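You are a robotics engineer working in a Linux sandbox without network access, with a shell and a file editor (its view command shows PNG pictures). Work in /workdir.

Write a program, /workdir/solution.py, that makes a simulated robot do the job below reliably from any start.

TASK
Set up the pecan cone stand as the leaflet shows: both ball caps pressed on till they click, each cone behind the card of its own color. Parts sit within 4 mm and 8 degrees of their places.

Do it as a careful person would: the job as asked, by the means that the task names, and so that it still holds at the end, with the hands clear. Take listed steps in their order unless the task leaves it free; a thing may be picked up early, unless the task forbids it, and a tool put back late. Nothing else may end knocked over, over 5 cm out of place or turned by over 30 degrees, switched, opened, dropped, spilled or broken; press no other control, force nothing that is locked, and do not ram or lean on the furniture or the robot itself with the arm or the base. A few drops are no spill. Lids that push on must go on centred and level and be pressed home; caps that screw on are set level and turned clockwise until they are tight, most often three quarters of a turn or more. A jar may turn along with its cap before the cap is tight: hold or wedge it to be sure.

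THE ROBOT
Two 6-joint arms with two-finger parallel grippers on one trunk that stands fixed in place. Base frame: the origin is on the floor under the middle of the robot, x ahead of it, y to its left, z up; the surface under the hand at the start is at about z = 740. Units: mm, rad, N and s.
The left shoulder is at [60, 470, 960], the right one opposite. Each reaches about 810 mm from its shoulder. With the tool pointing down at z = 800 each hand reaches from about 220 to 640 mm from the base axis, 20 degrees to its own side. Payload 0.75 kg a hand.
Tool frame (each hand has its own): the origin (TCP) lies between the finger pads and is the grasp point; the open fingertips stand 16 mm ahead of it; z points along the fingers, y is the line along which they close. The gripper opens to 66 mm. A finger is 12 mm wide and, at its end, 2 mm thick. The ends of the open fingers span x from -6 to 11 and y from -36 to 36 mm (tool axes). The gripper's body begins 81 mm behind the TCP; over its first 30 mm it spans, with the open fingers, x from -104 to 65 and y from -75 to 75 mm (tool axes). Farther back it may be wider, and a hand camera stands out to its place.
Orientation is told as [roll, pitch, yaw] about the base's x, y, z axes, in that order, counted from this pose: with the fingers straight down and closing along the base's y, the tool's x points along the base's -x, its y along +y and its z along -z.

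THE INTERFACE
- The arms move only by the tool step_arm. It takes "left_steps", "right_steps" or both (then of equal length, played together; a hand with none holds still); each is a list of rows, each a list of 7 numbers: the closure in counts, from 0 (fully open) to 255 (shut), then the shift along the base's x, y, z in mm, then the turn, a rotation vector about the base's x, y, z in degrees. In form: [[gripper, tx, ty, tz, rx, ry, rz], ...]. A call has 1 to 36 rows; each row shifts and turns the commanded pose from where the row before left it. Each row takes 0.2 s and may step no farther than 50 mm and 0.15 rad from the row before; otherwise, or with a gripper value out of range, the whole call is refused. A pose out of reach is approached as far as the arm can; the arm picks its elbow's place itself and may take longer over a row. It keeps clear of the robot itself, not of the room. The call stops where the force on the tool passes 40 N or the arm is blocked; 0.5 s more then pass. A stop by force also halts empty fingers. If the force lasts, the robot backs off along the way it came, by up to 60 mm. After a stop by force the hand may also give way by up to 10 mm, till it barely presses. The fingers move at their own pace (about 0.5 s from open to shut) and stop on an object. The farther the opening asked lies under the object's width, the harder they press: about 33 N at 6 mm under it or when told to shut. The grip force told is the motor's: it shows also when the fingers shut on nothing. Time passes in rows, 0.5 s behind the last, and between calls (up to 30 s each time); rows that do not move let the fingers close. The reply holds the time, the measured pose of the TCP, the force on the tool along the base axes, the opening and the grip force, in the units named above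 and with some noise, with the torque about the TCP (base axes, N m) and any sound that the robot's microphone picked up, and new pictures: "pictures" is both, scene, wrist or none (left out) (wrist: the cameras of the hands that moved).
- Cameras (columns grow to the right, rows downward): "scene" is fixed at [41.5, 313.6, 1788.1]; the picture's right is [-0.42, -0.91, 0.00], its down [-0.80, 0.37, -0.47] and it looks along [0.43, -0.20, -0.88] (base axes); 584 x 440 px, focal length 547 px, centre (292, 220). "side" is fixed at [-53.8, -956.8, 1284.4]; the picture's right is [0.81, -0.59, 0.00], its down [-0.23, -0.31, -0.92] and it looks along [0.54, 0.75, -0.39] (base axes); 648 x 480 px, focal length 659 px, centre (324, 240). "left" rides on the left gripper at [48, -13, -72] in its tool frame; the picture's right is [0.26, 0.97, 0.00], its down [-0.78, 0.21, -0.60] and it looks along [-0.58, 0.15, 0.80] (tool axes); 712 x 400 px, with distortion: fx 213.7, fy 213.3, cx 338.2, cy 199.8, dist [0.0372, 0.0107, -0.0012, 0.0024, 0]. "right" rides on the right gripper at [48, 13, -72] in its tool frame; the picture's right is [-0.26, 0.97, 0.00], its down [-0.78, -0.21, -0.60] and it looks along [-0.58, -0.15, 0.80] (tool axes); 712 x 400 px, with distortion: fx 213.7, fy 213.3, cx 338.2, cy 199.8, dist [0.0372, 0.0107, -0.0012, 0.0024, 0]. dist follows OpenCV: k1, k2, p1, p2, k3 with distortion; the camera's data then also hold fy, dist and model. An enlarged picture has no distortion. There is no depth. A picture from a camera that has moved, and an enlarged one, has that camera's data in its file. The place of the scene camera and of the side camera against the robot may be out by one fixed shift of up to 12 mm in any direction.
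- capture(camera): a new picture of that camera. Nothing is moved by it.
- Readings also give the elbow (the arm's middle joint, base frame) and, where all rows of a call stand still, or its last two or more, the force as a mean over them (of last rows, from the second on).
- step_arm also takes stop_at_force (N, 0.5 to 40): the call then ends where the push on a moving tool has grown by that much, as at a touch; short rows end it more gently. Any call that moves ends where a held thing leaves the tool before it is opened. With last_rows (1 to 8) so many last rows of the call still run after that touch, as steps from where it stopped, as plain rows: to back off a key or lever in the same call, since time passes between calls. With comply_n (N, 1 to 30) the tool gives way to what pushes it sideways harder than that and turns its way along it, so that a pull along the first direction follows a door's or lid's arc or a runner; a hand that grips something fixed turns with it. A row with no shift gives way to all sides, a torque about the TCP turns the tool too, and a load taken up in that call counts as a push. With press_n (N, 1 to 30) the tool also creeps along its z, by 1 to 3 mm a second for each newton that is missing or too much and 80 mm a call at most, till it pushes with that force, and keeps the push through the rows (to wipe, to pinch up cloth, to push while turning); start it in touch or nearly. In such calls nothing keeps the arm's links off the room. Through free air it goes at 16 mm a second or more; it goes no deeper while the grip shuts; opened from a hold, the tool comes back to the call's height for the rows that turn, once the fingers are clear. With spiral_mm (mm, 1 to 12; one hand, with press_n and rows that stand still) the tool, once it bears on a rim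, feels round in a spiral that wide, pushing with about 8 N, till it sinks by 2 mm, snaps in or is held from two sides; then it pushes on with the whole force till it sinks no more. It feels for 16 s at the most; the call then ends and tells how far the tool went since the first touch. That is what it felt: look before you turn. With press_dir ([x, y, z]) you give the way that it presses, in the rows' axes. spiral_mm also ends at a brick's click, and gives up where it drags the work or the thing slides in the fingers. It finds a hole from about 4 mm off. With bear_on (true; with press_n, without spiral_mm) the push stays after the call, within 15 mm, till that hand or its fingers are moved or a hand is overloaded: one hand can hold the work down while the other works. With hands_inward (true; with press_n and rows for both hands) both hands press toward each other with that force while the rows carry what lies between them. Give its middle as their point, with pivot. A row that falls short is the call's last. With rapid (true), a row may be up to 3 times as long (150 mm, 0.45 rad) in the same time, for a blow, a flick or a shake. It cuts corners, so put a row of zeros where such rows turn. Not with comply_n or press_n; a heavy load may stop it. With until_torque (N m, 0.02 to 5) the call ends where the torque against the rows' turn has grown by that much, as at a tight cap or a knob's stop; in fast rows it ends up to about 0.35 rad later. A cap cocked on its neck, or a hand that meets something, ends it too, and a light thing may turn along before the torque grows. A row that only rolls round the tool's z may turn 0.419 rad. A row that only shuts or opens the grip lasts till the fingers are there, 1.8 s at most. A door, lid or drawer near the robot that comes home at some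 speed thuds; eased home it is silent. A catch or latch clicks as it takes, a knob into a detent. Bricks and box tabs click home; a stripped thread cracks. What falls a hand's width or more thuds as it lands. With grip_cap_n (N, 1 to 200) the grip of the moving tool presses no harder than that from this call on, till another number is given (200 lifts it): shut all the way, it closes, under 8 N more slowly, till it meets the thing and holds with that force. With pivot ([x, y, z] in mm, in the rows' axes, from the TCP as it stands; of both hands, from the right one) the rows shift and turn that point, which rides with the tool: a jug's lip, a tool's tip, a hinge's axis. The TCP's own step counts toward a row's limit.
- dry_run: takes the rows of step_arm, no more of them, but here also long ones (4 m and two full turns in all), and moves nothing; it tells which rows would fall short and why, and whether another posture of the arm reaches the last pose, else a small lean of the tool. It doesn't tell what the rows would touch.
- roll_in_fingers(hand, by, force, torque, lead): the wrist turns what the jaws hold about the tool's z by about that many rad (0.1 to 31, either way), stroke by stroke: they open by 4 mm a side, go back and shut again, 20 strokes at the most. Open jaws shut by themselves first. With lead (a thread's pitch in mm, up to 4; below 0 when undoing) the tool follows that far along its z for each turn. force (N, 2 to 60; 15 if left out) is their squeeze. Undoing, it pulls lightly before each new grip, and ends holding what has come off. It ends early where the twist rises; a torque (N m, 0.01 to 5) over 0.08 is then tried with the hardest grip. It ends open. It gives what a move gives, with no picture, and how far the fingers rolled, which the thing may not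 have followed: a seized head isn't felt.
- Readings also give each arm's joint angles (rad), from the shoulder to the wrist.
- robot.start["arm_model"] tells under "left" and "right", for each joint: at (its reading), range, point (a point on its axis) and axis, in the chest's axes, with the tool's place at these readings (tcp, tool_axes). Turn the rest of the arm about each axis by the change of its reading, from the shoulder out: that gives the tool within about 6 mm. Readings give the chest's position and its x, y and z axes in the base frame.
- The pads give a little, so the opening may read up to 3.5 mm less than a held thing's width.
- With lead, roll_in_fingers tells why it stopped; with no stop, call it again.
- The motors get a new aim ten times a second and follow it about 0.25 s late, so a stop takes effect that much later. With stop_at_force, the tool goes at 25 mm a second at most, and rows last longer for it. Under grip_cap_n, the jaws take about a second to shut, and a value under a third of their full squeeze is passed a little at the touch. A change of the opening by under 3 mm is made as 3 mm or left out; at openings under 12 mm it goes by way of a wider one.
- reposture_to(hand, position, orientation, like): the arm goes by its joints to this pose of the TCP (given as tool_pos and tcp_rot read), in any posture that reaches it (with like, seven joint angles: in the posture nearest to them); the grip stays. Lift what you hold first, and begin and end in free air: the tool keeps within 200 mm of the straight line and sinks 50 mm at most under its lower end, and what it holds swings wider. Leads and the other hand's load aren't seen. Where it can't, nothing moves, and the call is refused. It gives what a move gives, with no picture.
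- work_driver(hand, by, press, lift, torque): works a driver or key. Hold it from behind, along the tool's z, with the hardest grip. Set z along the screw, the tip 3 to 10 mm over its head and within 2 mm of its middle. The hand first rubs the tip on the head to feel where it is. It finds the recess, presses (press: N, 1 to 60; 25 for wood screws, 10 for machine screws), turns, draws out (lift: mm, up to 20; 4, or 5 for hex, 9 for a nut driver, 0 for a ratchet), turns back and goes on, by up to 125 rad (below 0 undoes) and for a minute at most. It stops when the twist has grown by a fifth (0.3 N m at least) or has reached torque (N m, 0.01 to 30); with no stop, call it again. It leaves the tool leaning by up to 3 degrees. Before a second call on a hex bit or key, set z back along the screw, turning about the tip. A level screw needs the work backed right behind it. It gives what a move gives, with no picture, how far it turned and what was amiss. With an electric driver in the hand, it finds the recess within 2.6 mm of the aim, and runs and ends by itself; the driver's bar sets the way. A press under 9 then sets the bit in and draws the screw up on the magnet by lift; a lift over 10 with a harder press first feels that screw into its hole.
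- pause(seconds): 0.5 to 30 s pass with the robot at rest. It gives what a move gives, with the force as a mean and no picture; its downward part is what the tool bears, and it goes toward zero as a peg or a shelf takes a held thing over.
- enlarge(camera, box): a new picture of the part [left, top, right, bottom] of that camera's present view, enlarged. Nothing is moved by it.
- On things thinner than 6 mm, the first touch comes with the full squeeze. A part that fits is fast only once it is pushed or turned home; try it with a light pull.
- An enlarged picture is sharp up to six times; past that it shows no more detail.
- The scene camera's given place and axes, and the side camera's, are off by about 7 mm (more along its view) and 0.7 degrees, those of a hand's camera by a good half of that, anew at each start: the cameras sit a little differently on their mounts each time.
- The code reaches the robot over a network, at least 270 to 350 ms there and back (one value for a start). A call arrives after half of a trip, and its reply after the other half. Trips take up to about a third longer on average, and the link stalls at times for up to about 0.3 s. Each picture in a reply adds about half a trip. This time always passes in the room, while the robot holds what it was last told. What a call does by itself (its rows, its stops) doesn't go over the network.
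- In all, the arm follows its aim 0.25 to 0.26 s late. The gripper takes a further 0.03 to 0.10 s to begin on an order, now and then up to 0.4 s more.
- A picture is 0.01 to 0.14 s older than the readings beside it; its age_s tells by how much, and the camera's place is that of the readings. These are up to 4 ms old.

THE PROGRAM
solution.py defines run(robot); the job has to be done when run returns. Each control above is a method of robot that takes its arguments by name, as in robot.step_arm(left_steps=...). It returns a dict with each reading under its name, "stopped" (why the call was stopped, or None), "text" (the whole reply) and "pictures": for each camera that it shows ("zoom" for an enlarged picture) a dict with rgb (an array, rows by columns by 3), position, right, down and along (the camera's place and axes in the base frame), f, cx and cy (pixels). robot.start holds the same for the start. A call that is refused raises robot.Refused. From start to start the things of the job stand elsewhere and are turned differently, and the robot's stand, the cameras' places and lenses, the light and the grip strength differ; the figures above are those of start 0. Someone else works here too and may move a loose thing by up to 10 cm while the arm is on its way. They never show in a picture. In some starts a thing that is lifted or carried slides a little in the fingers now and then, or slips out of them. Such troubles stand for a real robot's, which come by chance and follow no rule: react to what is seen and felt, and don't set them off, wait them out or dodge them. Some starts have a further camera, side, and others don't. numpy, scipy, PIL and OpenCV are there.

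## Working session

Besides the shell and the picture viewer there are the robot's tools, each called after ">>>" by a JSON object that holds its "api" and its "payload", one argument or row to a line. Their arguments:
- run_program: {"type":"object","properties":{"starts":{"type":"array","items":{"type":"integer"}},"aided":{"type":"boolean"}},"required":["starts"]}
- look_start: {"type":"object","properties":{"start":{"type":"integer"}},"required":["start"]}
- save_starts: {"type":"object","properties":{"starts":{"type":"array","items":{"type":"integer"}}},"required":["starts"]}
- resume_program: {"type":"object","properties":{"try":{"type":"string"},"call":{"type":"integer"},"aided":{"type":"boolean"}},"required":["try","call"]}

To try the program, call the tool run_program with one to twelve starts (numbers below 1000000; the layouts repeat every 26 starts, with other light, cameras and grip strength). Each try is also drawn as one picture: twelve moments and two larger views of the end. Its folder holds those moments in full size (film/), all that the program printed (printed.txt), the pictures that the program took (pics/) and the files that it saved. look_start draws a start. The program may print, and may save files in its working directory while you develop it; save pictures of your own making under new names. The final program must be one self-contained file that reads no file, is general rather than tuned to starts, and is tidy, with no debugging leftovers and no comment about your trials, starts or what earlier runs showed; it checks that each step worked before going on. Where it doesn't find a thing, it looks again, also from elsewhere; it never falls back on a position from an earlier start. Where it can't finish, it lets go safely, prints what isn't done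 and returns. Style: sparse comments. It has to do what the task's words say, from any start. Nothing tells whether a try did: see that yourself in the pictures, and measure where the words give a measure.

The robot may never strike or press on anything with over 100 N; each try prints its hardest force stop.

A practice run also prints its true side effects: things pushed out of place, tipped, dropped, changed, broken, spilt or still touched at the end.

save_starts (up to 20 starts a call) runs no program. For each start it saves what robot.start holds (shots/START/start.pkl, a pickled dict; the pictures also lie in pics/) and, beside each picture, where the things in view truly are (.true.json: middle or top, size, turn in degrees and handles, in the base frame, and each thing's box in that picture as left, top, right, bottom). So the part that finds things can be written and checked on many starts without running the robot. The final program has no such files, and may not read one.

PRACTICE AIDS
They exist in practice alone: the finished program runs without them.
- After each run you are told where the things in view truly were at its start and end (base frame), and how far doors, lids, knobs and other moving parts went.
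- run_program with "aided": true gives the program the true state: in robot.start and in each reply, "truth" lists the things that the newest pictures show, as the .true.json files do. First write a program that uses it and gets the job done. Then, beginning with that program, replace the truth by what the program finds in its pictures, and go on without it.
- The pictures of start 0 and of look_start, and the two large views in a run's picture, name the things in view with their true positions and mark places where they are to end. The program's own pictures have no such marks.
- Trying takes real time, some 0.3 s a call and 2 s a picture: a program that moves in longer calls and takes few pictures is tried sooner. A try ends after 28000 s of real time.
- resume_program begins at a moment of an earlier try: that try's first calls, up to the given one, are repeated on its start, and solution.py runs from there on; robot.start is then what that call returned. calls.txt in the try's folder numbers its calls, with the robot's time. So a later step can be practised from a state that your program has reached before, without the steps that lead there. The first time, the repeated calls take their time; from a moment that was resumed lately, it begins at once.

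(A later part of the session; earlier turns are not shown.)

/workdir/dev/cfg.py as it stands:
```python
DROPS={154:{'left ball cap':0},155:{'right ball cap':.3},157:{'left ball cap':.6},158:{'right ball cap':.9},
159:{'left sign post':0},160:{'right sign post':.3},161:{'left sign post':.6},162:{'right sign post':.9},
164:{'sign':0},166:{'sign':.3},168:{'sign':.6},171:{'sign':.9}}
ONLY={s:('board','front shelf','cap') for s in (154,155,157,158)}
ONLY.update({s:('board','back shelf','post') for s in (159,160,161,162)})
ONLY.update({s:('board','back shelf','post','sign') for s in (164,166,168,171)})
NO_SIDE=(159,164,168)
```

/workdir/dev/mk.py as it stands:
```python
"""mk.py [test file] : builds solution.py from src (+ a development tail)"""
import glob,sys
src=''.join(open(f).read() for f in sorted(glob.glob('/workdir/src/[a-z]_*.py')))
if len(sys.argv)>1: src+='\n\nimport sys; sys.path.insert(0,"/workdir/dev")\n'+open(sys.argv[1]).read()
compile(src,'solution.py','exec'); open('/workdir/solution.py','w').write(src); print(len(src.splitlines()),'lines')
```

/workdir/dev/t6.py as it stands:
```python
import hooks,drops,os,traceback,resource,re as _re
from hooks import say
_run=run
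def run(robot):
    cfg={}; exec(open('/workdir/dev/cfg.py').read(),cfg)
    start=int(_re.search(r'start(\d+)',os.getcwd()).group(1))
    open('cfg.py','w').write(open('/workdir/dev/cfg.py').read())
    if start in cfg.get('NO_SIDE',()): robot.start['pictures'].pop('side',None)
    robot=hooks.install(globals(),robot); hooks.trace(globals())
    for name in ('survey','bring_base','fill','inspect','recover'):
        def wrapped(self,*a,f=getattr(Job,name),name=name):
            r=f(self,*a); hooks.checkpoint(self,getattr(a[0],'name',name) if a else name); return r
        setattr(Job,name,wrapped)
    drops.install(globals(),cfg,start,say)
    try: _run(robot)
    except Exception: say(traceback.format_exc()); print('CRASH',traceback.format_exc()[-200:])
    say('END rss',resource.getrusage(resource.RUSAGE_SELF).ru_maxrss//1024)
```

>>> {"api": "run_program", "payload": {
  "starts": [5201,6294,7804,9106,10408,13010,15612,20814,26016,31218,41619,52020]
}}

```text
start 5201: the program ran to its end; ended at 1948 s after 897 calls; force stops 0; side effects: none; picture: runs/041_start5201/film.png
truly, at the start (base frame, mm): stand base middle [558.0, 71.0, 748.0], turned -90.0 degrees; end board middle [506.0, -129.0, 812.0], turned -90.0 degrees; cone shelf middle [290.0, 131.0, 745.0], turned -91.0 degrees; sign post middle [548.0, -229.0, 788.0], turned -90.0 degrees; end board middle [506.0, -179.0, 812.0], turned -90.0 degrees; cone shelf middle [400.0, 61.0, 745.0], turned -88.0 degrees; sign post middle [464.0, -230.0, 788.0], turned -90.0 degrees; sign board middle [754.0, -259.0, 762.0], turned -35.0 degrees; red pecan cone middle [405.0, 255.0, 753.0], turned -90.0 degrees; red pecan cone middle [565.0, 331.0, 753.0], turned -90.0 degrees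; red flavor card middle [510.0, -293.0, 766.0], turned -90.0 degrees; green pecan cone middle [405.0, 331.0, 753.0], turned -90.0 degrees; green pecan cone middle [565.0, 407.0, 753.0], turned -90.0 degrees; green flavor card middle [558.0, -293.0, 766.0], turned -90.0 degrees; blue pecan cone middle [405.0, 407.0, 753.0], turned -90.0 degrees; blue pecan cone middle [565.0, 255.0, 753.0], turned -90.0 degrees
truly, at the end (base frame, mm): stand base middle [394.0, 53.0, 748.0], turned -21.0 degrees; end board middle [504.0, 27.0, 812.0], turned -21.0 degrees; cone shelf middle [412.0, 101.0, 861.0], turned -20.0 degrees; sign post middle [517.0, 60.0, 908.0], turned -126.0 degrees; end board middle [294.0, 107.0, 812.0], turned -21.0 degrees; cone shelf middle [386.0, 33.0, 833.0], turned -21.0 degrees; sign post middle [308.0, 140.0, 908.0], turned -111.0 degrees; sign board middle [412.0, 100.0, 959.0], turned 159.0 degrees; red pecan cone middle [348.0, 124.0, 853.0], turned -65.0 degrees; red pecan cone middle [323.0, 57.0, 826.0], turned -93.0 degrees; red flavor card middle [304.0, 8.0, 766.0], turned -21.0 degrees; green pecan cone middle [412.0, 101.0, 853.0], turned -178.0 degrees; green pecan cone middle [386.0, 33.0, 825.0], turned -66.0 degrees; green flavor card middle [368.0, -16.0, 766.0], turned -21.0 degrees; blue pecan cone middle [475.0, 77.0, 853.0], turned -177.0 degrees; blue pecan cone middle [450.0, 9.0, 826.0], turned -83.0 degrees
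the stand is set up

start 6294: the program ran to its end; ended at 1830 s after 818 calls; force stops 0; side effects: none; picture: runs/041_start6294/film.png
truly, at the start (base frame, mm): stand base middle [540.0, 7.0, 748.0], turned -91.0 degrees; end board middle [462.0, -173.0, 812.0], turned -88.0 degrees; cone shelf middle [301.0, 77.0, 745.0], turned -82.0 degrees; sign post middle [507.0, -271.0, 788.0], turned -88.0 degrees; end board middle [463.0, -223.0, 812.0], turned -88.0 degrees; cone shelf middle [402.0, 55.0, 745.0], turned -88.0 degrees; sign post middle [423.0, -274.0, 788.0], turned -88.0 degrees; sign board middle [735.0, -232.0, 762.0], turned -14.0 degrees; red pecan cone middle [405.0, 255.0, 753.0], turned -90.0 degrees; red pecan cone middle [565.0, 331.0, 753.0], turned -90.0 degrees; red flavor card middle [471.0, -337.0, 766.0], turned -88.0 degrees; green pecan cone middle [405.0, 331.0, 753.0], turned -90.0 degrees; green pecan cone middle [565.0, 407.0, 753.0], turned -90.0 degrees; green flavor card middle [519.0, -335.0, 766.0], turned -88.0 degrees; blue pecan cone middle [405.0, 407.0, 753.0], turned -90.0 degrees; blue pecan cone middle [565.0, 255.0, 753.0], turned -90.0 degrees
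truly, at the end (base frame, mm): stand base middle [418.0, 19.0, 748.0], turned -31.0 degrees; end board middle [330.0, 89.0, 812.0], turned -32.0 degrees; cone shelf middle [444.0, 61.0, 861.0], turned -31.0 degrees; sign post middle [540.0, 4.0, 908.0], turned -152.0 degrees; end board middle [521.0, -27.0, 812.0], turned -32.0 degrees; cone shelf middle [406.0, 1.0, 833.0], turned -31.0 degrees; sign post middle [349.0, 120.0, 908.0], turned -121.0 degrees; sign board middle [444.0, 61.0, 959.0], turned 149.0 degrees; red pecan cone middle [386.0, 97.0, 853.0], turned -76.0 degrees; red pecan cone middle [348.0, 37.0, 826.0], turned -104.0 degrees; red flavor card middle [323.0, -6.0, 766.0], turned -31.0 degrees; green pecan cone middle [444.0, 61.0, 853.0], turned -76.0 degrees; green pecan cone middle [406.0, 1.0, 825.0], turned -76.0 degrees; green flavor card middle [382.0, -42.0, 766.0], turned -31.0 degrees; blue pecan cone middle [502.0, 26.0, 854.0], turned -102.0 degrees; blue pecan cone middle [464.0, -34.0, 826.0], turned -95.0 degrees
the stand is set up

start 7804: the program ran to its end; ended at 1960 s after 879 calls; force stops 0; side effects: none; picture: runs/041_start7804/film.png
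truly, at the start (base frame, mm): stand base middle [618.0, 105.0, 748.0], turned 82.0 degrees; end board middle [525.0, -98.0, 812.0], turned -90.0 degrees; cone shelf middle [357.0, 64.0, 745.0], turned -91.0 degrees; sign post middle [567.0, -198.0, 788.0], turned -90.0 degrees; end board middle [525.0, -148.0, 812.0], turned -90.0 degrees; cone shelf middle [447.0, 73.0, 745.0], turned -92.0 degrees; sign post middle [483.0, -198.0, 788.0], turned -90.0 degrees; sign board middle [741.0, -195.0, 762.0], turned 68.0 degrees; red pecan cone middle [455.0, 305.0, 753.0], turned -90.0 degrees; red pecan cone middle [615.0, 381.0, 753.0], turned -90.0 degrees; red flavor card middle [529.0, -262.0, 766.0], turned -90.0 degrees; green pecan cone middle [455.0, 381.0, 753.0], turned -90.0 degrees; green pecan cone middle [615.0, 457.0, 753.0], turned -90.0 degrees; green flavor card middle [577.0, -262.0, 766.0], turned -90.0 degrees; blue pecan cone middle [455.0, 457.0, 753.0], turned -90.0 degrees; blue pecan cone middle [615.0, 305.0, 753.0], turned -90.0 degrees
truly, at the end (base frame, mm): stand base middle [425.0, 62.0, 748.0], turned -8.0 degrees; end board middle [537.0, 59.0, 812.0], turned -8.0 degrees; cone shelf middle [431.0, 110.0, 861.0], turned -8.0 degrees; sign post middle [542.0, 95.0, 908.0], turned -8.0 degrees; end board middle [315.0, 92.0, 812.0], turned -8.0 degrees; cone shelf middle [420.0, 39.0, 833.0], turned -9.0 degrees; sign post middle [320.0, 127.0, 908.0], turned -114.0 degrees; sign board middle [430.0, 110.0, 959.0], turned 172.0 degrees; red pecan cone middle [364.0, 120.0, 853.0], turned -53.0 degrees; red pecan cone middle [353.0, 49.0, 826.0], turned -80.0 degrees; red flavor card middle [346.0, -2.0, 766.0], turned -8.0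 degrees; green pecan cone middle [431.0, 110.0, 853.0], turned -53.0 degrees; green pecan cone middle [420.0, 39.0, 825.0], turned -54.0 degrees; green flavor card middle [414.0, -11.0, 766.0], turned -8.0 degrees; blue pecan cone middle [499.0, 100.0, 853.0], turned -77.0 degrees; blue pecan cone middle [488.0, 29.0, 825.0], turned -76.0 degrees
the stand is set up

start 9106: the program ran to its end; ended at 2227 s after 1014 calls; force stops 0; side effects: none; picture: runs/041_start9106/film.png
truly, at the start (base frame, mm): stand base middle [572.0, 95.0, 748.0], turned -92.0 degrees; end board middle [476.0, -117.0, 812.0], turned -90.0 degrees; cone shelf middle [298.0, 84.0, 745.0], turned -88.0 degrees; sign post middle [517.0, -217.0, 788.0], turned -90.0 degrees; end board middle [476.0, -167.0, 812.0], turned -90.0 degrees; cone shelf middle [403.0, 88.0, 745.0], turned -100.0 degrees; sign post middle [433.0, -216.0, 788.0], turned -90.0 degrees; sign board middle [596.0, -265.0, 762.0], turned 88.0 degrees; red pecan cone middle [405.0, 305.0, 753.0], turned -90.0 degrees; red pecan cone middle [565.0, 381.0, 753.0], turned -90.0 degrees; red flavor card middle [479.0, -281.0, 766.0], turned -90.0 degrees; green pecan cone middle [405.0, 381.0, 753.0], turned -90.0 degrees; green pecan cone middle [565.0, 457.0, 753.0], turned -90.0 degrees; green flavor card middle [527.0, -281.0, 766.0], turned -90.0 degrees; blue pecan cone middle [405.0, 457.0, 753.0], turned -90.0 degrees; blue pecan cone middle [565.0, 305.0, 753.0], turned -90.0 degrees
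truly, at the end (base frame, mm): stand base middle [391.0, 50.0, 748.0], turned -12.0 degrees; end board middle [503.0, 40.0, 812.0], turned -12.0 degrees; cone shelf middle [402.0, 99.0, 861.0], turned 168.0 degrees; sign post middle [511.0, 75.0, 908.0], turned -118.0 degrees; end board middle [284.0, 88.0, 812.0], turned -12.0 degrees; cone shelf middle [385.0, 30.0, 833.0], turned -12.0 degrees; sign post middle [292.0, 123.0, 908.0], turned -132.0 degrees; sign board middle [401.0, 99.0, 959.0], turned 168.0 degrees; red pecan cone middle [335.0, 113.0, 853.0], turned -57.0 degrees; red pecan cone middle [319.0, 44.0, 826.0], turned -84.0 degrees; red flavor card middle [309.0, -5.0, 766.0], turned -12.0 degrees; green pecan cone middle [402.0, 99.0, 853.0], turned -57.0 degrees; green pecan cone middle [385.0, 30.0, 826.0], turned -75.0 degrees; green flavor card middle [375.0, -20.0, 766.0], turned -12.0 degrees; blue pecan cone middle [468.0, 85.0, 853.0], turned -81.0 degrees; blue pecan cone middle [452.0, 15.0, 826.0], turned -74.0 degrees
the green cone isn't where it was; looking again
the sign isn't where it was; looking again
the red cone isn't where it was; looking again
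no part can be got to the place of the sign; looking again
no part can be got to the place of the sign; looking again
no part can be got to the place of the sign; looking again
the stand is set up

start 10408: the program ran to its end; ended at 1864 s after 847 calls; force stops 0; side effects: none; picture: runs/041_start10408/film.png
truly, at the start (base frame, mm): stand base middle [546.0, 67.0, 748.0], turned -86.0 degrees; end board middle [484.0, -196.0, 812.0], turned -89.0 degrees; cone shelf middle [301.0, 37.0, 745.0], turned -92.0 degrees; sign post middle [528.0, -295.0, 788.0], turned -89.0 degrees; end board middle [485.0, -246.0, 812.0], turned -89.0 degrees; cone shelf middle [399.0, -2.0, 745.0], turned -86.0 degrees; sign post middle [444.0, -297.0, 788.0], turned -89.0 degrees; sign board middle [625.0, -231.0, 762.0], turned -107.0 degrees; red pecan cone middle [405.0, 255.0, 753.0], turned -90.0 degrees; red pecan cone middle [565.0, 331.0, 753.0], turned -90.0 degrees; red flavor card middle [492.0, -360.0, 766.0], turned -89.0 degrees; green pecan cone middle [405.0, 331.0, 753.0], turned -90.0 degrees; green pecan cone middle [565.0, 407.0, 753.0], turned -90.0 degrees; green flavor card middle [540.0, -359.0, 766.0], turned -89.0 degrees; blue pecan cone middle [405.0, 407.0, 753.0], turned -90.0 degrees; blue pecan cone middle [565.0, 255.0, 753.0], turned -90.0 degrees
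truly, at the end (base frame, mm): stand base middle [411.0, 8.0, 748.0], turned -39.0 degrees; end board middle [507.0, -52.0, 812.0], turned -39.0 degrees; cone shelf middle [443.0, 47.0, 861.0], turned -39.0 degrees; sign post middle [530.0, -24.0, 908.0], turned -158.0 degrees; end board middle [333.0, 89.0, 812.0], turned -39.0 degrees; cone shelf middle [397.0, -8.0, 833.0], turned -39.0 degrees; sign post middle [356.0, 117.0, 908.0], turned -114.0 degrees; sign board middle [443.0, 46.0, 959.0], turned -39.0 degrees; red pecan cone middle [390.0, 89.0, 853.0], turned -174.0 degrees; red pecan cone middle [345.0, 34.0, 826.0], turned -112.0 degrees; red flavor card middle [313.0, -5.0, 766.0], turned -39.0 degrees; green pecan cone middle [443.0, 47.0, 853.0], turned 74.0 degrees; green pecan cone middle [397.0, -8.0, 825.0], turned -84.0 degrees; green flavor card middle [366.0, -47.0, 766.0], turned -39.0 degrees; blue pecan cone middle [496.0, 4.0, 854.0], turned 170.0 degrees; blue pecan cone middle [450.0, -51.0, 826.0], turned -102.0 degrees
the green cone isn't to be seen where it should be; looking again
the green cone isn't to be seen where it should be; looking again
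the green cone slipped out of the left hand; looking again
the stand is set up

start 13010: the program ran to its end; ended at 1826 s after 817 calls; force stops 0; side effects: none; picture: runs/041_start13010/film.png
truly, at the start (base frame, mm): stand base middle [569.0, 64.0, 748.0], turned -95.0 degrees; end board middle [475.0, -148.0, 812.0], turned -90.0 degrees; cone shelf middle [313.0, 33.0, 745.0], turned -90.0 degrees; sign post middle [517.0, -248.0, 788.0], turned -90.0 degrees; end board middle [475.0, -198.0, 812.0], turned -90.0 degrees; cone shelf middle [420.0, 36.0, 745.0], turned -88.0 degrees; sign post middle [433.0, -248.0, 788.0], turned -90.0 degrees; sign board middle [675.0, -232.0, 762.0], turned -43.0 degrees; red pecan cone middle [405.0, 255.0, 753.0], turned -90.0 degrees; red pecan cone middle [565.0, 331.0, 753.0], turned -90.0 degrees; red flavor card middle [479.0, -312.0, 766.0], turned -90.0 degrees; green pecan cone middle [405.0, 331.0, 753.0], turned -90.0 degrees; green pecan cone middle [565.0, 407.0, 753.0], turned -90.0 degrees; green flavor card middle [527.0, -312.0, 766.0], turned -90.0 degrees; blue pecan cone middle [405.0, 407.0, 753.0], turned -90.0 degrees; blue pecan cone middle [565.0, 255.0, 753.0], turned -90.0 degrees
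truly, at the end (base frame, mm): stand base middle [393.0, 18.0, 748.0], turned -16.0 degrees; end board middle [505.0, 2.0, 812.0], turned -16.0 degrees; cone shelf middle [406.0, 66.0, 861.0], turned -16.0 degrees; sign post middle [515.0, 36.0, 908.0], turned -136.0 degrees; end board middle [289.0, 62.0, 812.0], turned -16.0 degrees; cone shelf middle [387.0, -3.0, 833.0], turned -16.0 degrees; sign post middle [299.0, 96.0, 908.0], turned -135.0 degrees; sign board middle [406.0, 66.0, 959.0], turned 164.0 degrees; red pecan cone middle [340.0, 84.0, 854.0], turned -85.0 degrees; red pecan cone middle [322.0, 16.0, 826.0], turned -87.0 degrees; red flavor card middle [307.0, -35.0, 766.0], turned -16.0 degrees; green pecan cone middle [406.0, 66.0, 853.0], turned -61.0 degrees; green pecan cone middle [387.0, -3.0, 826.0], turned -80.0 degrees; green flavor card middle [373.0, -53.0, 766.0], turned -16.0 degrees; blue pecan cone middle [471.0, 48.0, 854.0], turned -171.0 degrees; blue pecan cone middle [452.0, -21.0, 826.0], turned -80.0 degrees
the stand is set up

start 15612: the program ran to its end; ended at 1870 s after 847 calls; force stops 0; side effects: none; picture: runs/041_start15612/film.png
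truly, at the start (base frame, mm): stand base middle [530.0, 69.0, 748.0], turned -93.0 degrees; end board middle [425.0, -132.0, 812.0], turned -86.0 degrees; cone shelf middle [245.0, -21.0, 745.0], turned -89.0 degrees; sign post middle [475.0, -229.0, 788.0], turned -86.0 degrees; end board middle [429.0, -182.0, 812.0], turned -86.0 degrees; cone shelf middle [345.0, 66.0, 745.0], turned -97.0 degrees; sign post middle [391.0, -235.0, 788.0], turned -86.0 degrees; sign board middle [663.0, -242.0, 762.0], turned 100.0 degrees; red pecan cone middle [355.0, 255.0, 753.0], turned -90.0 degrees; red pecan cone middle [515.0, 331.0, 753.0], turned -90.0 degrees; red flavor card middle [442.0, -295.0, 766.0], turned -86.0 degrees; green pecan cone middle [355.0, 331.0, 753.0], turned -90.0 degrees; green pecan cone middle [515.0, 407.0, 753.0], turned -90.0 degrees; green flavor card middle [489.0, -292.0, 766.0], turned -86.0 degrees; blue pecan cone middle [355.0, 407.0, 753.0], turned -90.0 degrees; blue pecan cone middle [515.0, 255.0, 753.0], turned -90.0 degrees
truly, at the end (base frame, mm): stand base middle [347.0, 37.0, 748.0], turned -15.0 degrees; end board middle [458.0, 23.0, 812.0], turned -15.0 degrees; cone shelf middle [340.0, 17.0, 833.0], turned -15.0 degrees; sign post middle [468.0, 57.0, 908.0], turned -150.0 degrees; end board middle [242.0, 79.0, 812.0], turned -15.0 degrees; cone shelf middle [359.0, 85.0, 861.0], turned 165.0 degrees; sign post middle [251.0, 114.0, 908.0], turned -105.0 degrees; sign board middle [359.0, 86.0, 959.0], turned 165.0 degrees; red pecan cone middle [294.0, 102.0, 853.0], turned -105.0 degrees; red pecan cone middle [275.0, 34.0, 826.0], turned -81.0 degrees; red flavor card middle [263.0, -15.0, 766.0], turned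 -15.0 degrees; green pecan cone middle [359.0, 85.0, 853.0], turned -82.0 degrees; green pecan cone middle [340.0, 17.0, 826.0], turned -81.0 degrees; green flavor card middle [329.0, -32.0, 766.0], turned -15.0 degrees; blue pecan cone middle [425.0, 68.0, 854.0], turned -171.0 degrees; blue pecan cone middle [406.0, -1.0, 826.0], turned -79.0 degrees
the stand is set up

start 20814: the program ran to its end; ended at 1765 s after 793 calls; force stops 0; side effects: none; picture: runs/041_start20814/film.png
truly, at the start (base frame, mm): stand base middle [577.0, 57.0, 748.0], turned -88.0 degrees; end board middle [488.0, -139.0, 812.0], turned -95.0 degrees; cone shelf middle [313.0, 78.0, 745.0], turned -89.0 degrees; sign post middle [521.0, -242.0, 788.0], turned -95.0 degrees; end board middle [484.0, -188.0, 812.0], turned -95.0 degrees; cone shelf middle [404.0, 44.0, 745.0], turned -93.0 degrees; sign post middle [437.0, -234.0, 788.0], turned -95.0 degrees; sign board middle [688.0, -225.0, 762.0], turned -97.0 degrees; red pecan cone middle [405.0, 255.0, 753.0], turned -90.0 degrees; red pecan cone middle [565.0, 331.0, 753.0], turned -90.0 degrees; red flavor card middle [477.0, -302.0, 766.0], turned -95.0 degrees; green pecan cone middle [405.0, 331.0, 753.0], turned -90.0 degrees; green pecan cone middle [565.0, 407.0, 753.0], turned -90.0 degrees; green flavor card middle [525.0, -307.0, 766.0], turned -95.0 degrees; blue pecan cone middle [405.0, 407.0, 753.0], turned -90.0 degrees; blue pecan cone middle [565.0, 255.0, 753.0], turned -90.0 degrees
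truly, at the end (base frame, mm): stand base middle [395.0, 37.0, 748.0], turned -19.0 degrees; end board middle [505.0, 13.0, 812.0], turned -20.0 degrees; cone shelf middle [411.0, 84.0, 861.0], turned -19.0 degrees; sign post middle [518.0, 47.0, 908.0], turned -139.0 degrees; end board middle [294.0, 87.0, 812.0], turned -20.0 degrees; cone shelf middle [387.0, 17.0, 833.0], turned -19.0 degrees; sign post middle [306.0, 121.0, 908.0], turned -124.0 degrees; sign board middle [412.0, 84.0, 959.0], turned -19.0 degrees; red pecan cone middle [347.0, 106.0, 854.0], turned -89.0 degrees; red pecan cone middle [323.0, 39.0, 826.0], turned -92.0 degrees; red flavor card middle [307.0, -8.0, 766.0], turned -19.0 degrees; green pecan cone middle [411.0, 84.0, 854.0], turned -44.0 degrees; green pecan cone middle [387.0, 17.0, 826.0], turned -80.0 degrees; green flavor card middle [371.0, -30.0, 766.0], turned -19.0 degrees; blue pecan cone middle [475.0, 61.0, 853.0], turned -177.0 degrees; blue pecan cone middle [451.0, -5.0, 826.0], turned -81.0 degrees
the stand is set up

start 26016: the program ran to its end; ended at 1381 s after 664 calls; force stops 0; side effects: none; picture: runs/041_start26016/film.png
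truly, at the start (base frame, mm): stand base middle [548.0, 115.0, 748.0], turned -88.0 degrees; end board middle [496.0, -98.0, 812.0], turned -94.0 degrees; cone shelf middle [284.0, 95.0, 745.0], turned -90.0 degrees; sign post middle [530.0, -201.0, 788.0], turned -94.0 degrees; end board middle [492.0, -148.0, 812.0], turned -94.0 degrees; cone shelf middle [384.0, 90.0, 745.0], turned -80.0 degrees; sign post middle [447.0, -195.0, 788.0], turned -94.0 degrees; sign board middle [729.0, -155.0, 762.0], turned 128.0 degrees; red pecan cone middle [405.0, 305.0, 753.0], turned -90.0 degrees; red pecan cone middle [565.0, 381.0, 753.0], turned -90.0 degrees; red flavor card middle [488.0, -262.0, 766.0], turned -94.0 degrees; green pecan cone middle [405.0, 381.0, 753.0], turned -90.0 degrees; green pecan cone middle [565.0, 457.0, 753.0], turned -90.0 degrees; green flavor card middle [536.0, -266.0, 766.0], turned -94.0 degrees; blue pecan cone middle [405.0, 457.0, 753.0], turned -90.0 degrees; blue pecan cone middle [565.0, 305.0, 753.0], turned -90.0 degrees
truly, at the end (base frame, mm): stand base middle [385.0, 60.0, 748.0], turned -7.0 degrees; end board middle [498.0, 60.0, 812.0], turned -7.0 degrees; cone shelf middle [392.0, 110.0, 861.0], turned 173.0 degrees; sign post middle [503.0, 96.0, 908.0], turned -127.0 degrees; end board middle [276.0, 88.0, 812.0], turned -7.0 degrees; cone shelf middle [382.0, 38.0, 833.0], turned -7.0 degrees; sign post middle [281.0, 124.0, 908.0], turned -127.0 degrees; sign board middle [759.0, -126.0, 748.0], turned 130.0 degrees; red pecan cone middle [325.0, 119.0, 854.0], turned -117.0 degrees; red pecan cone middle [565.0, 381.0, 753.0], turned -90.0 degrees; red flavor card middle [487.0, -262.0, 766.0], turned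 -94.0 degrees; green pecan cone middle [392.0, 110.0, 853.0], turned -52.0 degrees; green pecan cone middle [565.0, 457.0, 753.0], turned -90.0 degrees; green flavor card middle [535.0, -266.0, 766.0], turned -94.0 degrees; blue pecan cone middle [460.0, 102.0, 854.0], turned -136.0 degrees; blue pecan cone middle [565.0, 305.0, 753.0], turned -90.0 degrees
the blue cone slipped out of the left hand; looking again
the sign slipped out of the right hand; looking again
no part can be got to the place of the sign; looking again
no part can be got to the place of the sign; looking again
no part can be got to the place of the sign; looking again
no part can be got to the place of the sign; looking again
no part can be got to the place of the sign; looking again
no part can be got to the place of the sign; looking again
no part can be got to the place of the sign; looking again
no part can be got to the place of the sign; looking again
giving up: no part can be got to the place of the sign
not done: sign, blue front cone, green front cone, red front cone, blue card, green card, red card

start 31218: the program ran to its end; ended at 2033 s after 940 calls; force stops 0; side effects: none; picture: runs/041_start31218/film.png
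truly, at the start (base frame, mm): stand base middle [557.0, 55.0, 748.0], turned -87.0 degrees; end board middle [500.0, -170.0, 812.0], turned -90.0 degrees; cone shelf middle [305.0, 80.0, 745.0], turned -84.0 degrees; sign post middle [542.0, -269.0, 788.0], turned -90.0 degrees; end board middle [500.0, -220.0, 812.0], turned -90.0 degrees; cone shelf middle [405.0, 59.0, 745.0], turned -94.0 degrees; sign post middle [458.0, -270.0, 788.0], turned -90.0 degrees; sign board middle [614.0, -229.0, 762.0], turned -95.0 degrees; red pecan cone middle [405.0, 255.0, 753.0], turned -90.0 degrees; red pecan cone middle [565.0, 331.0, 753.0], turned -90.0 degrees; red flavor card middle [505.0, -334.0, 766.0], turned -90.0 degrees; green pecan cone middle [405.0, 331.0, 753.0], turned -90.0 degrees; green pecan cone middle [565.0, 407.0, 753.0], turned -90.0 degrees; green flavor card middle [553.0, -333.0, 766.0], turned -90.0 degrees; blue pecan cone middle [405.0, 407.0, 753.0], turned -90.0 degrees; blue pecan cone middle [565.0, 255.0, 753.0], turned -90.0 degrees
truly, at the end (base frame, mm): stand base middle [393.0, 4.0, 748.0], turned -17.0 degrees; end board middle [504.0, -16.0, 812.0], turned -17.0 degrees; cone shelf middle [408.0, 51.0, 861.0], turned 163.0 degrees; sign post middle [515.0, 18.0, 908.0], turned -152.0 degrees; end board middle [290.0, 50.0, 812.0], turned -17.0 degrees; cone shelf middle [386.0, -18.0, 833.0], turned 163.0 degrees; sign post middle [301.0, 85.0, 908.0], turned -122.0 degrees; sign board middle [408.0, 50.0, 959.0], turned -17.0 degrees; red pecan cone middle [343.0, 71.0, 853.0], turned -62.0 degrees; red pecan cone middle [321.0, 3.0, 825.0], turned -62.0 degrees; red flavor card middle [307.0, -44.0, 766.0], turned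 -17.0 degrees; green pecan cone middle [408.0, 51.0, 854.0], turned -79.0 degrees; green pecan cone middle [385.0, -18.0, 826.0], turned -59.0 degrees; green flavor card middle [372.0, -64.0, 766.0], turned -17.0 degrees; blue pecan cone middle [473.0, 31.0, 853.0], turned -85.0 degrees; blue pecan cone middle [450.0, -38.0, 825.0], turned -62.0 degrees
the shelf isn't where it was; looking again
the rack isn't where it was; looking again
the green cone slipped out of the left hand; looking again
the red cone sits awkwardly in the fingers; looking again
the red cone sits awkwardly in the fingers; looking again
the stand is set up

start 41619: the program ran to its end; ended at 1816 s after 824 calls; force stops 0; side effects: none; picture: runs/041_start41619/film.png
truly, at the start (base frame, mm): stand base middle [558.0, 17.0, 748.0], turned -93.0 degrees; end board middle [467.0, -167.0, 812.0], turned -89.0 degrees; cone shelf middle [319.0, 75.0, 745.0], turned -92.0 degrees; sign post middle [512.0, -266.0, 788.0], turned -89.0 degrees; end board middle [469.0, -217.0, 812.0], turned -89.0 degrees; cone shelf middle [406.0, 81.0, 745.0], turned -84.0 degrees; sign post middle [428.0, -268.0, 788.0], turned -89.0 degrees; sign board middle [724.0, -250.0, 762.0], turned -78.0 degrees; red pecan cone middle [405.0, 255.0, 753.0], turned -90.0 degrees; red pecan cone middle [565.0, 331.0, 753.0], turned -90.0 degrees; red flavor card middle [475.0, -331.0, 766.0], turned -89.0 degrees; green pecan cone middle [405.0, 331.0, 753.0], turned -90.0 degrees; green pecan cone middle [565.0, 407.0, 753.0], turned -90.0 degrees; green flavor card middle [523.0, -330.0, 766.0], turned -89.0 degrees; blue pecan cone middle [405.0, 407.0, 753.0], turned -90.0 degrees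; blue pecan cone middle [565.0, 255.0, 753.0], turned -90.0 degrees
truly, at the end (base frame, mm): stand base middle [409.0, 14.0, 748.0], turned -24.0 degrees; end board middle [516.0, -18.0, 812.0], turned -24.0 degrees; cone shelf middle [429.0, 60.0, 861.0], turned -24.0 degrees; sign post middle [531.0, 15.0, 908.0], turned -144.0 degrees; end board middle [312.0, 73.0, 812.0], turned -24.0 degrees; cone shelf middle [399.0, -5.0, 833.0], turned -24.0 degrees; sign post middle [327.0, 106.0, 908.0], turned -143.0 degrees; sign board middle [429.0, 60.0, 959.0], turned -24.0 degrees; red pecan cone middle [367.0, 87.0, 854.0], turned -88.0 degrees; red pecan cone middle [337.0, 23.0, 826.0], turned -94.0 degrees; red flavor card middle [317.0, -23.0, 766.0], turned -24.0 degrees; green pecan cone middle [429.0, 60.0, 854.0], turned -93.0 degrees; green pecan cone middle [399.0, -5.0, 826.0], turned -87.0 degrees; green flavor card middle [380.0, -51.0, 766.0], turned -24.0 degrees; blue pecan cone middle [491.0, 32.0, 854.0], turned -179.0 degrees; blue pecan cone middle [461.0, -33.0, 826.0], turned -88.0 degrees
the stand is set up

start 52020: the program ran to its end; ended at 1797 s after 816 calls; force stops 0; side effects: none; picture: runs/041_start52020/film.png
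truly, at the start (base frame, mm): stand base middle [562.0, 53.0, 748.0], turned -85.0 degrees; end board middle [527.0, -176.0, 812.0], turned -75.0 degrees; cone shelf middle [317.0, 60.0, 745.0], turned -86.0 degrees; sign post middle [594.0, -262.0, 788.0], turned -75.0 degrees; end board middle [540.0, -225.0, 812.0], turned -75.0 degrees; cone shelf middle [400.0, 76.0, 745.0], turned -88.0 degrees; sign post middle [512.0, -284.0, 788.0], turned -75.0 degrees; sign board middle [721.0, -216.0, 762.0], turned -99.0 degrees; red pecan cone middle [405.0, 255.0, 753.0], turned -90.0 degrees; red pecan cone middle [565.0, 331.0, 753.0], turned -90.0 degrees; red flavor card middle [573.0, -334.0, 766.0], turned -75.0 degrees; green pecan cone middle [405.0, 331.0, 753.0], turned -90.0 degrees; green pecan cone middle [565.0, 407.0, 753.0], turned -90.0 degrees; green flavor card middle [620.0, -322.0, 766.0], turned -75.0 degrees; blue pecan cone middle [405.0, 407.0, 753.0], turned -90.0 degrees; blue pecan cone middle [565.0, 255.0, 753.0], turned -90.0 degrees
truly, at the end (base frame, mm): stand base middle [411.0, 8.0, 748.0], turned -36.0 degrees; end board middle [329.0, 85.0, 812.0], turned -36.0 degrees; cone shelf middle [441.0, 48.0, 861.0], turned -36.0 degrees; sign post middle [532.0, -17.0, 908.0], turned -6.0 degrees; end board middle [510.0, -46.0, 812.0], turned -36.0 degrees; cone shelf middle [398.0, -9.0, 833.0], turned -36.0 degrees; sign post middle [350.0, 114.0, 908.0], turned -111.0 degrees; sign board middle [440.0, 49.0, 959.0], turned -36.0 degrees; red pecan cone middle [386.0, 89.0, 853.0], turned -171.0 degrees; red pecan cone middle [343.0, 31.0, 826.0], turned -107.0 degrees; red flavor card middle [314.0, -10.0, 766.0], turned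 -36.0 degrees; green pecan cone middle [441.0, 48.0, 853.0], turned -171.0 degrees; green pecan cone middle [398.0, -9.0, 826.0], turned -99.0 degrees; green flavor card middle [369.0, -50.0, 766.0], turned -36.0 degrees; blue pecan cone middle [496.0, 8.0, 854.0], turned 171.0 degrees; blue pecan cone middle [453.0, -48.0, 826.0], turned -99.0 degrees
the stand is set up
```

```bash
cd /workdir && cat dev/ends.py | head -30; export OMP_NUM_THREADS=1 PYTHONPATH=$PYTHONPATH:/workdir/dev; python3 dev/ends.py 041; ls runs/041_start26016 | head; grep -c . runs/041_start26016/calls.txt; sed -n '1,3p' runs/041_start26016/calls.txt
```

```text
"""ends.py run-prefix : the inspection pictures of the hand's camera"""
import sys,glob,pickle; sys.path.insert(0,'/workdir/dev')
import cv2,numpy as np,re,os
from viz import sheet
ims=[]
for d in sorted(glob.glob(f'/workdir/runs/{sys.argv[1]}_*')):
    fs=sorted(glob.glob(d+'/pics/*.png'),key=lambda f:int(re.match(r'\d+',os.path.basename(f))[0]))
    fs=[f for f in fs[-6:] if cv2.imread(f).shape[1]==712]
    im=cv2.imread(fs[-1])[:,130:580].copy(); cv2.putText(im,d.split('start')[-1],(5,390),0,1,(255,255,255),2); ims.append(im)
rows=[np.hstack([cv2.resize(i,(450,398)) for i in (ims+[0*ims[0]]*3)[k:k+4]]) for k in range(0,len(ims),4)]
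cv2.imwrite('/tmp/ends.png',np.vstack(rows))
calls.txt
film
film.png
pics
printed.txt
solution.py
664
1 1.0 s reposture_to
2 4.9 s step_arm
3 5.9 s reposture_toTraceback (most recent call last):
  File "/workdir/dev/ends.py", line 9, in <module>
    im=cv2.imread(fs[-1])[:,130:580].copy(); cv2.putText(im,d.split('start')[-1],(5,390),0,1,(255,255,255),2); ims.append(im)
                  ~~^^^^
IndexError: list index out of range
```

View /tmp/ends.png

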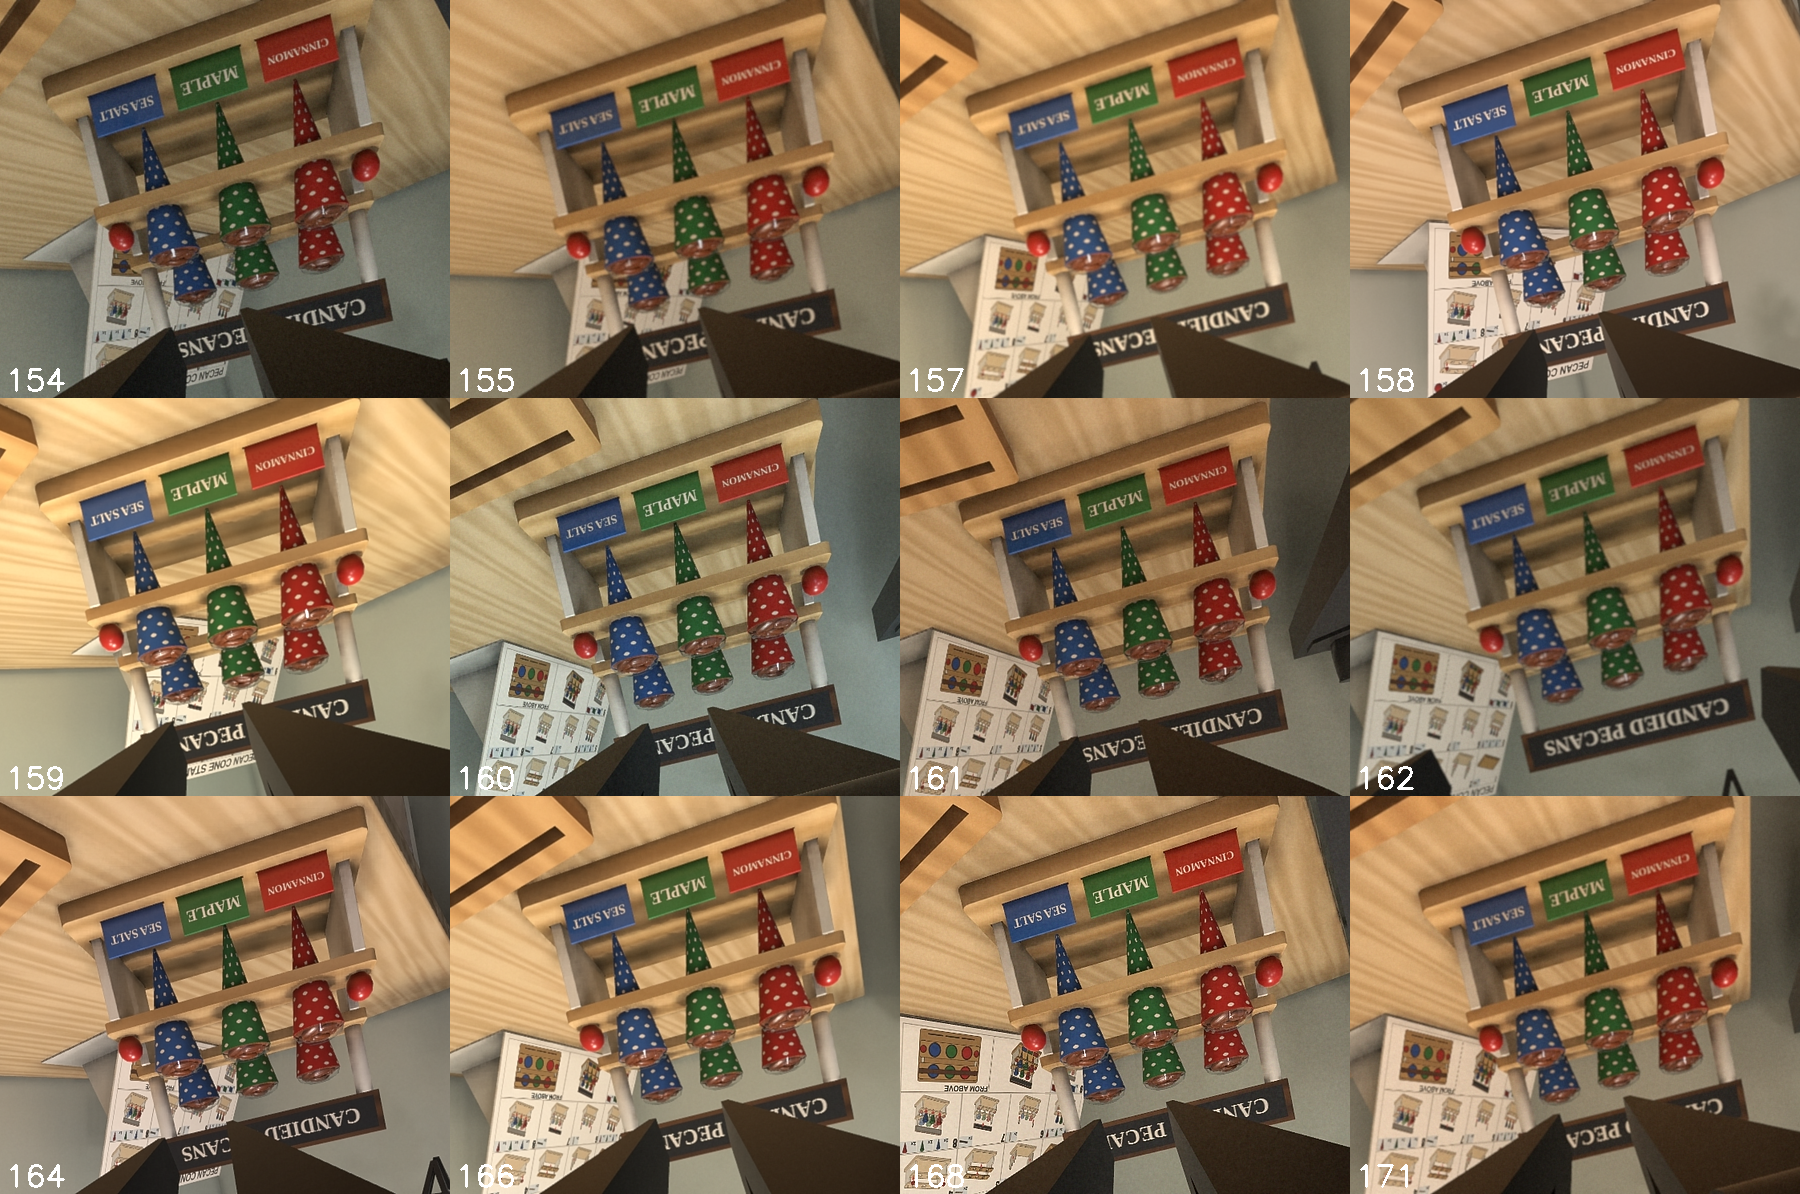

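View /workdir/runs/041_start26016/film.png

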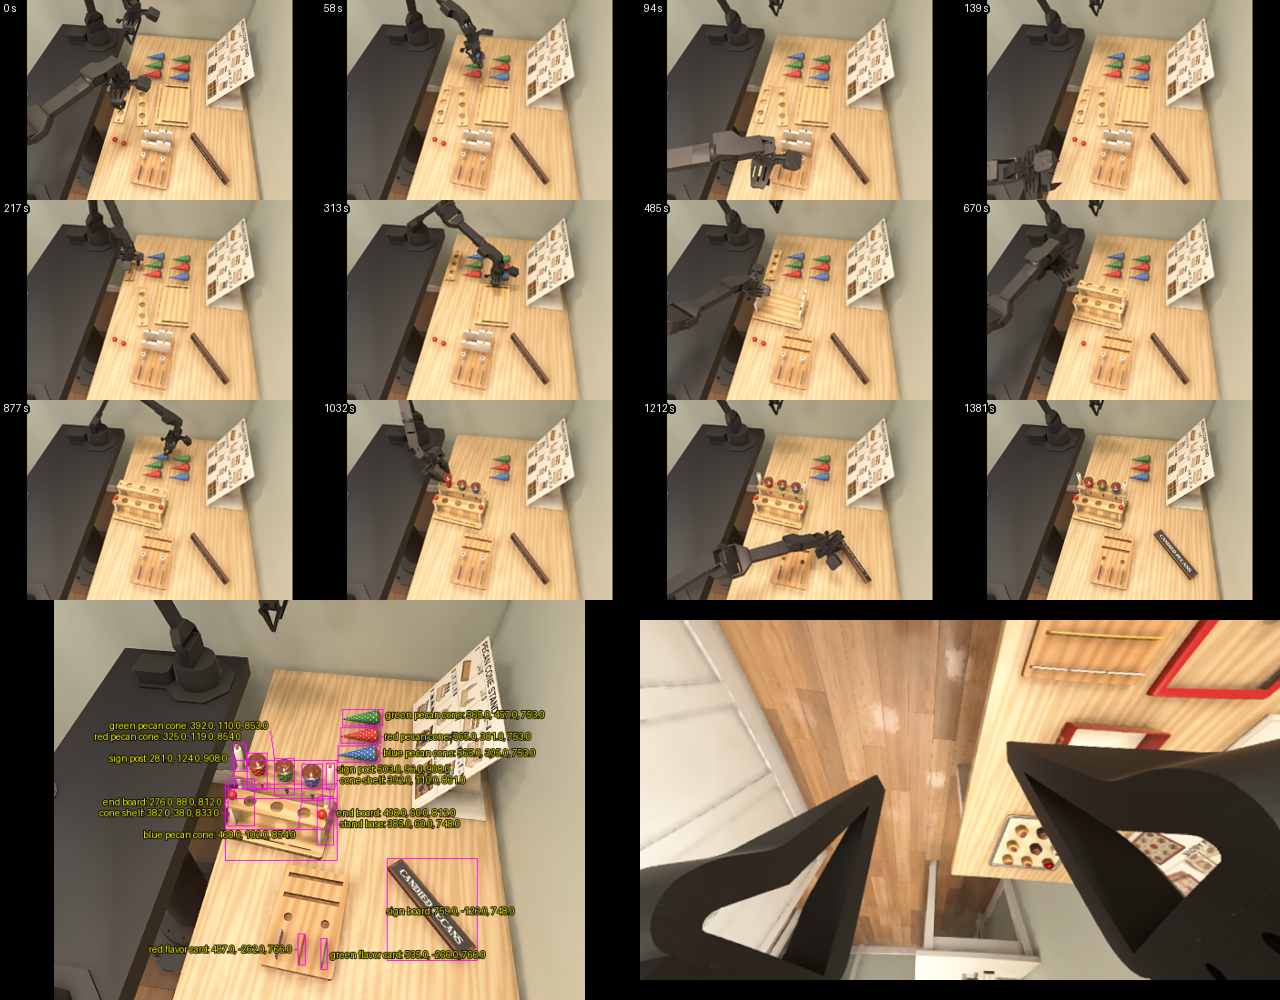

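```bash
cd /workdir && export OMP_NUM_THREADS=1 PYTHONPATH=$PYTHONPATH:/workdir/dev; sed -i 's/^    im=cv2.imread(fs\[-1\])/    if not fs: continue\n    im=cv2.imread(fs[-1])/; s/(450,398)/(340,300)/' dev/ends.py && python3 dev/ends.py 041; awk '$2>1195 && $2<1260' runs/041_start26016/calls.txt | tr '\n' ';'; ls runs/041_start26016/pics | sort -n | tail -130 | grep png | tr '\n' ' '
```

```text
575 1199.5 s step_arm;576 1202.1 s step_arm;577 1204.5 s step_arm;578 1204.8 s enlarge;579 1205.4 s enlarge;580 1205.9 s enlarge;581 1211.5 s step_arm;582 1213.8 s step_arm;583 1216.5 s step_arm;584 1218.1 s step_arm;585 1220.7 s step_arm;586 1222.0 s step_arm;587 1223.0 s reposture_to;588 1231.1 s step_arm;589 1232.5 s step_arm;590 1233.5 s reposture_to;591 1234.8 s step_arm;592 1236.1 s step_arm;593 1236.4 s enlarge;594 1236.8 s enlarge;595 1237.3 s enlarge;596 1237.8 s enlarge;597 1238.2 s enlarge;598 1238.7 s enlarge;599 1240.7 s step_arm;600 1247.8 s step_arm;601 1248.8 s reposture_to;602 1249.1 s enlarge;576_zoom.png 582_zoom.png 583_zoom.png 584_zoom.png 587_zoom.png 588_zoom.png 589_zoom.png 593_zoom.png 594_zoom.png 595_zoom.png 604_zoom.png 605_zoom.png 606_zoom.png 608_zoom.png 609_zoom.png 610_zoom.png 615_zoom.png 616_zoom.png 617_zoom.png 620_zoom.png 621_zoom.png 622_zoom.png 626_zoom.png 627_zoom.png 628_zoom.png 632_zoom.png 633_zoom.png 634_zoom.png 648_zoom.png 649_zoom.png 650_zoom.png 651_zoom.png 652_zoom.png 653_zoom.png 657_zoom.png 665_zoom.png 666_zoom.png 667_zoom.png 672_zoom.png 673_zoom.png 674_zoom.png 675_zoom.png 676_zoom.png 677_zoom.png 682_zoom.png 683_zoom.png 684_zoom.png 689_zoom.png 690_zoom.png 691_zoom.png 692_zoom.png 693_zoom.png 694_zoom.png 700_zoom.png 701_zoom.png 702_zoom.png 707_zoom.png 708_zoom.png 709_zoom.png 710_zoom.png 711_zoom.png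 712_zoom.png 717_zoom.png 718_zoom.png 719_zoom.png 
```

View /tmp/ends.png

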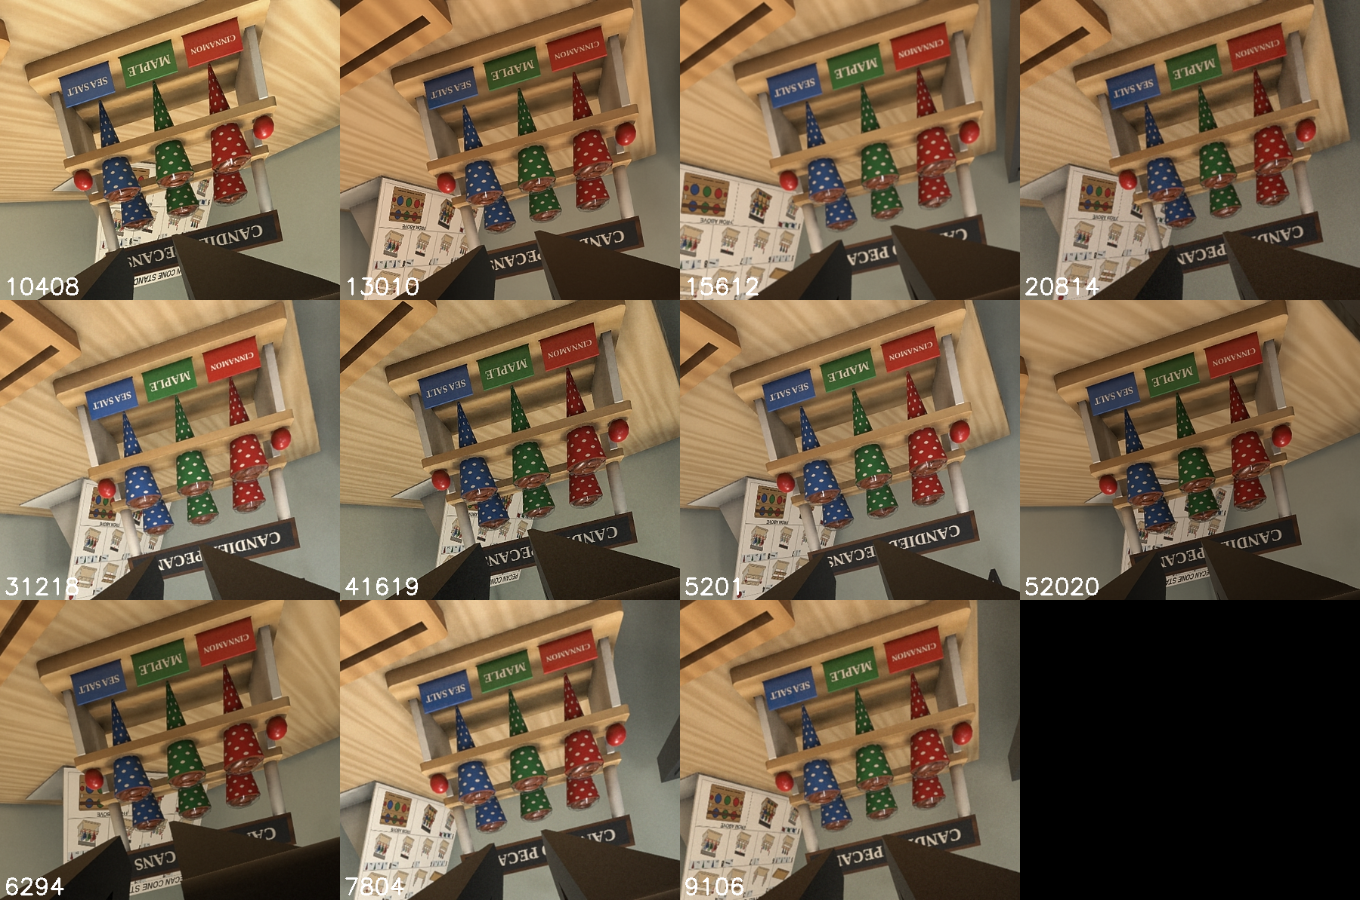

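```bash
cd /workdir && cp dev/cfg.py /tmp/cfg_040.py && printf 'DROPS={}\nONLY=()\nNO_SIDE=()\n' > dev/cfg.py && python3 dev/mk.py dev/t6.py
```

```text
2839 lines
```

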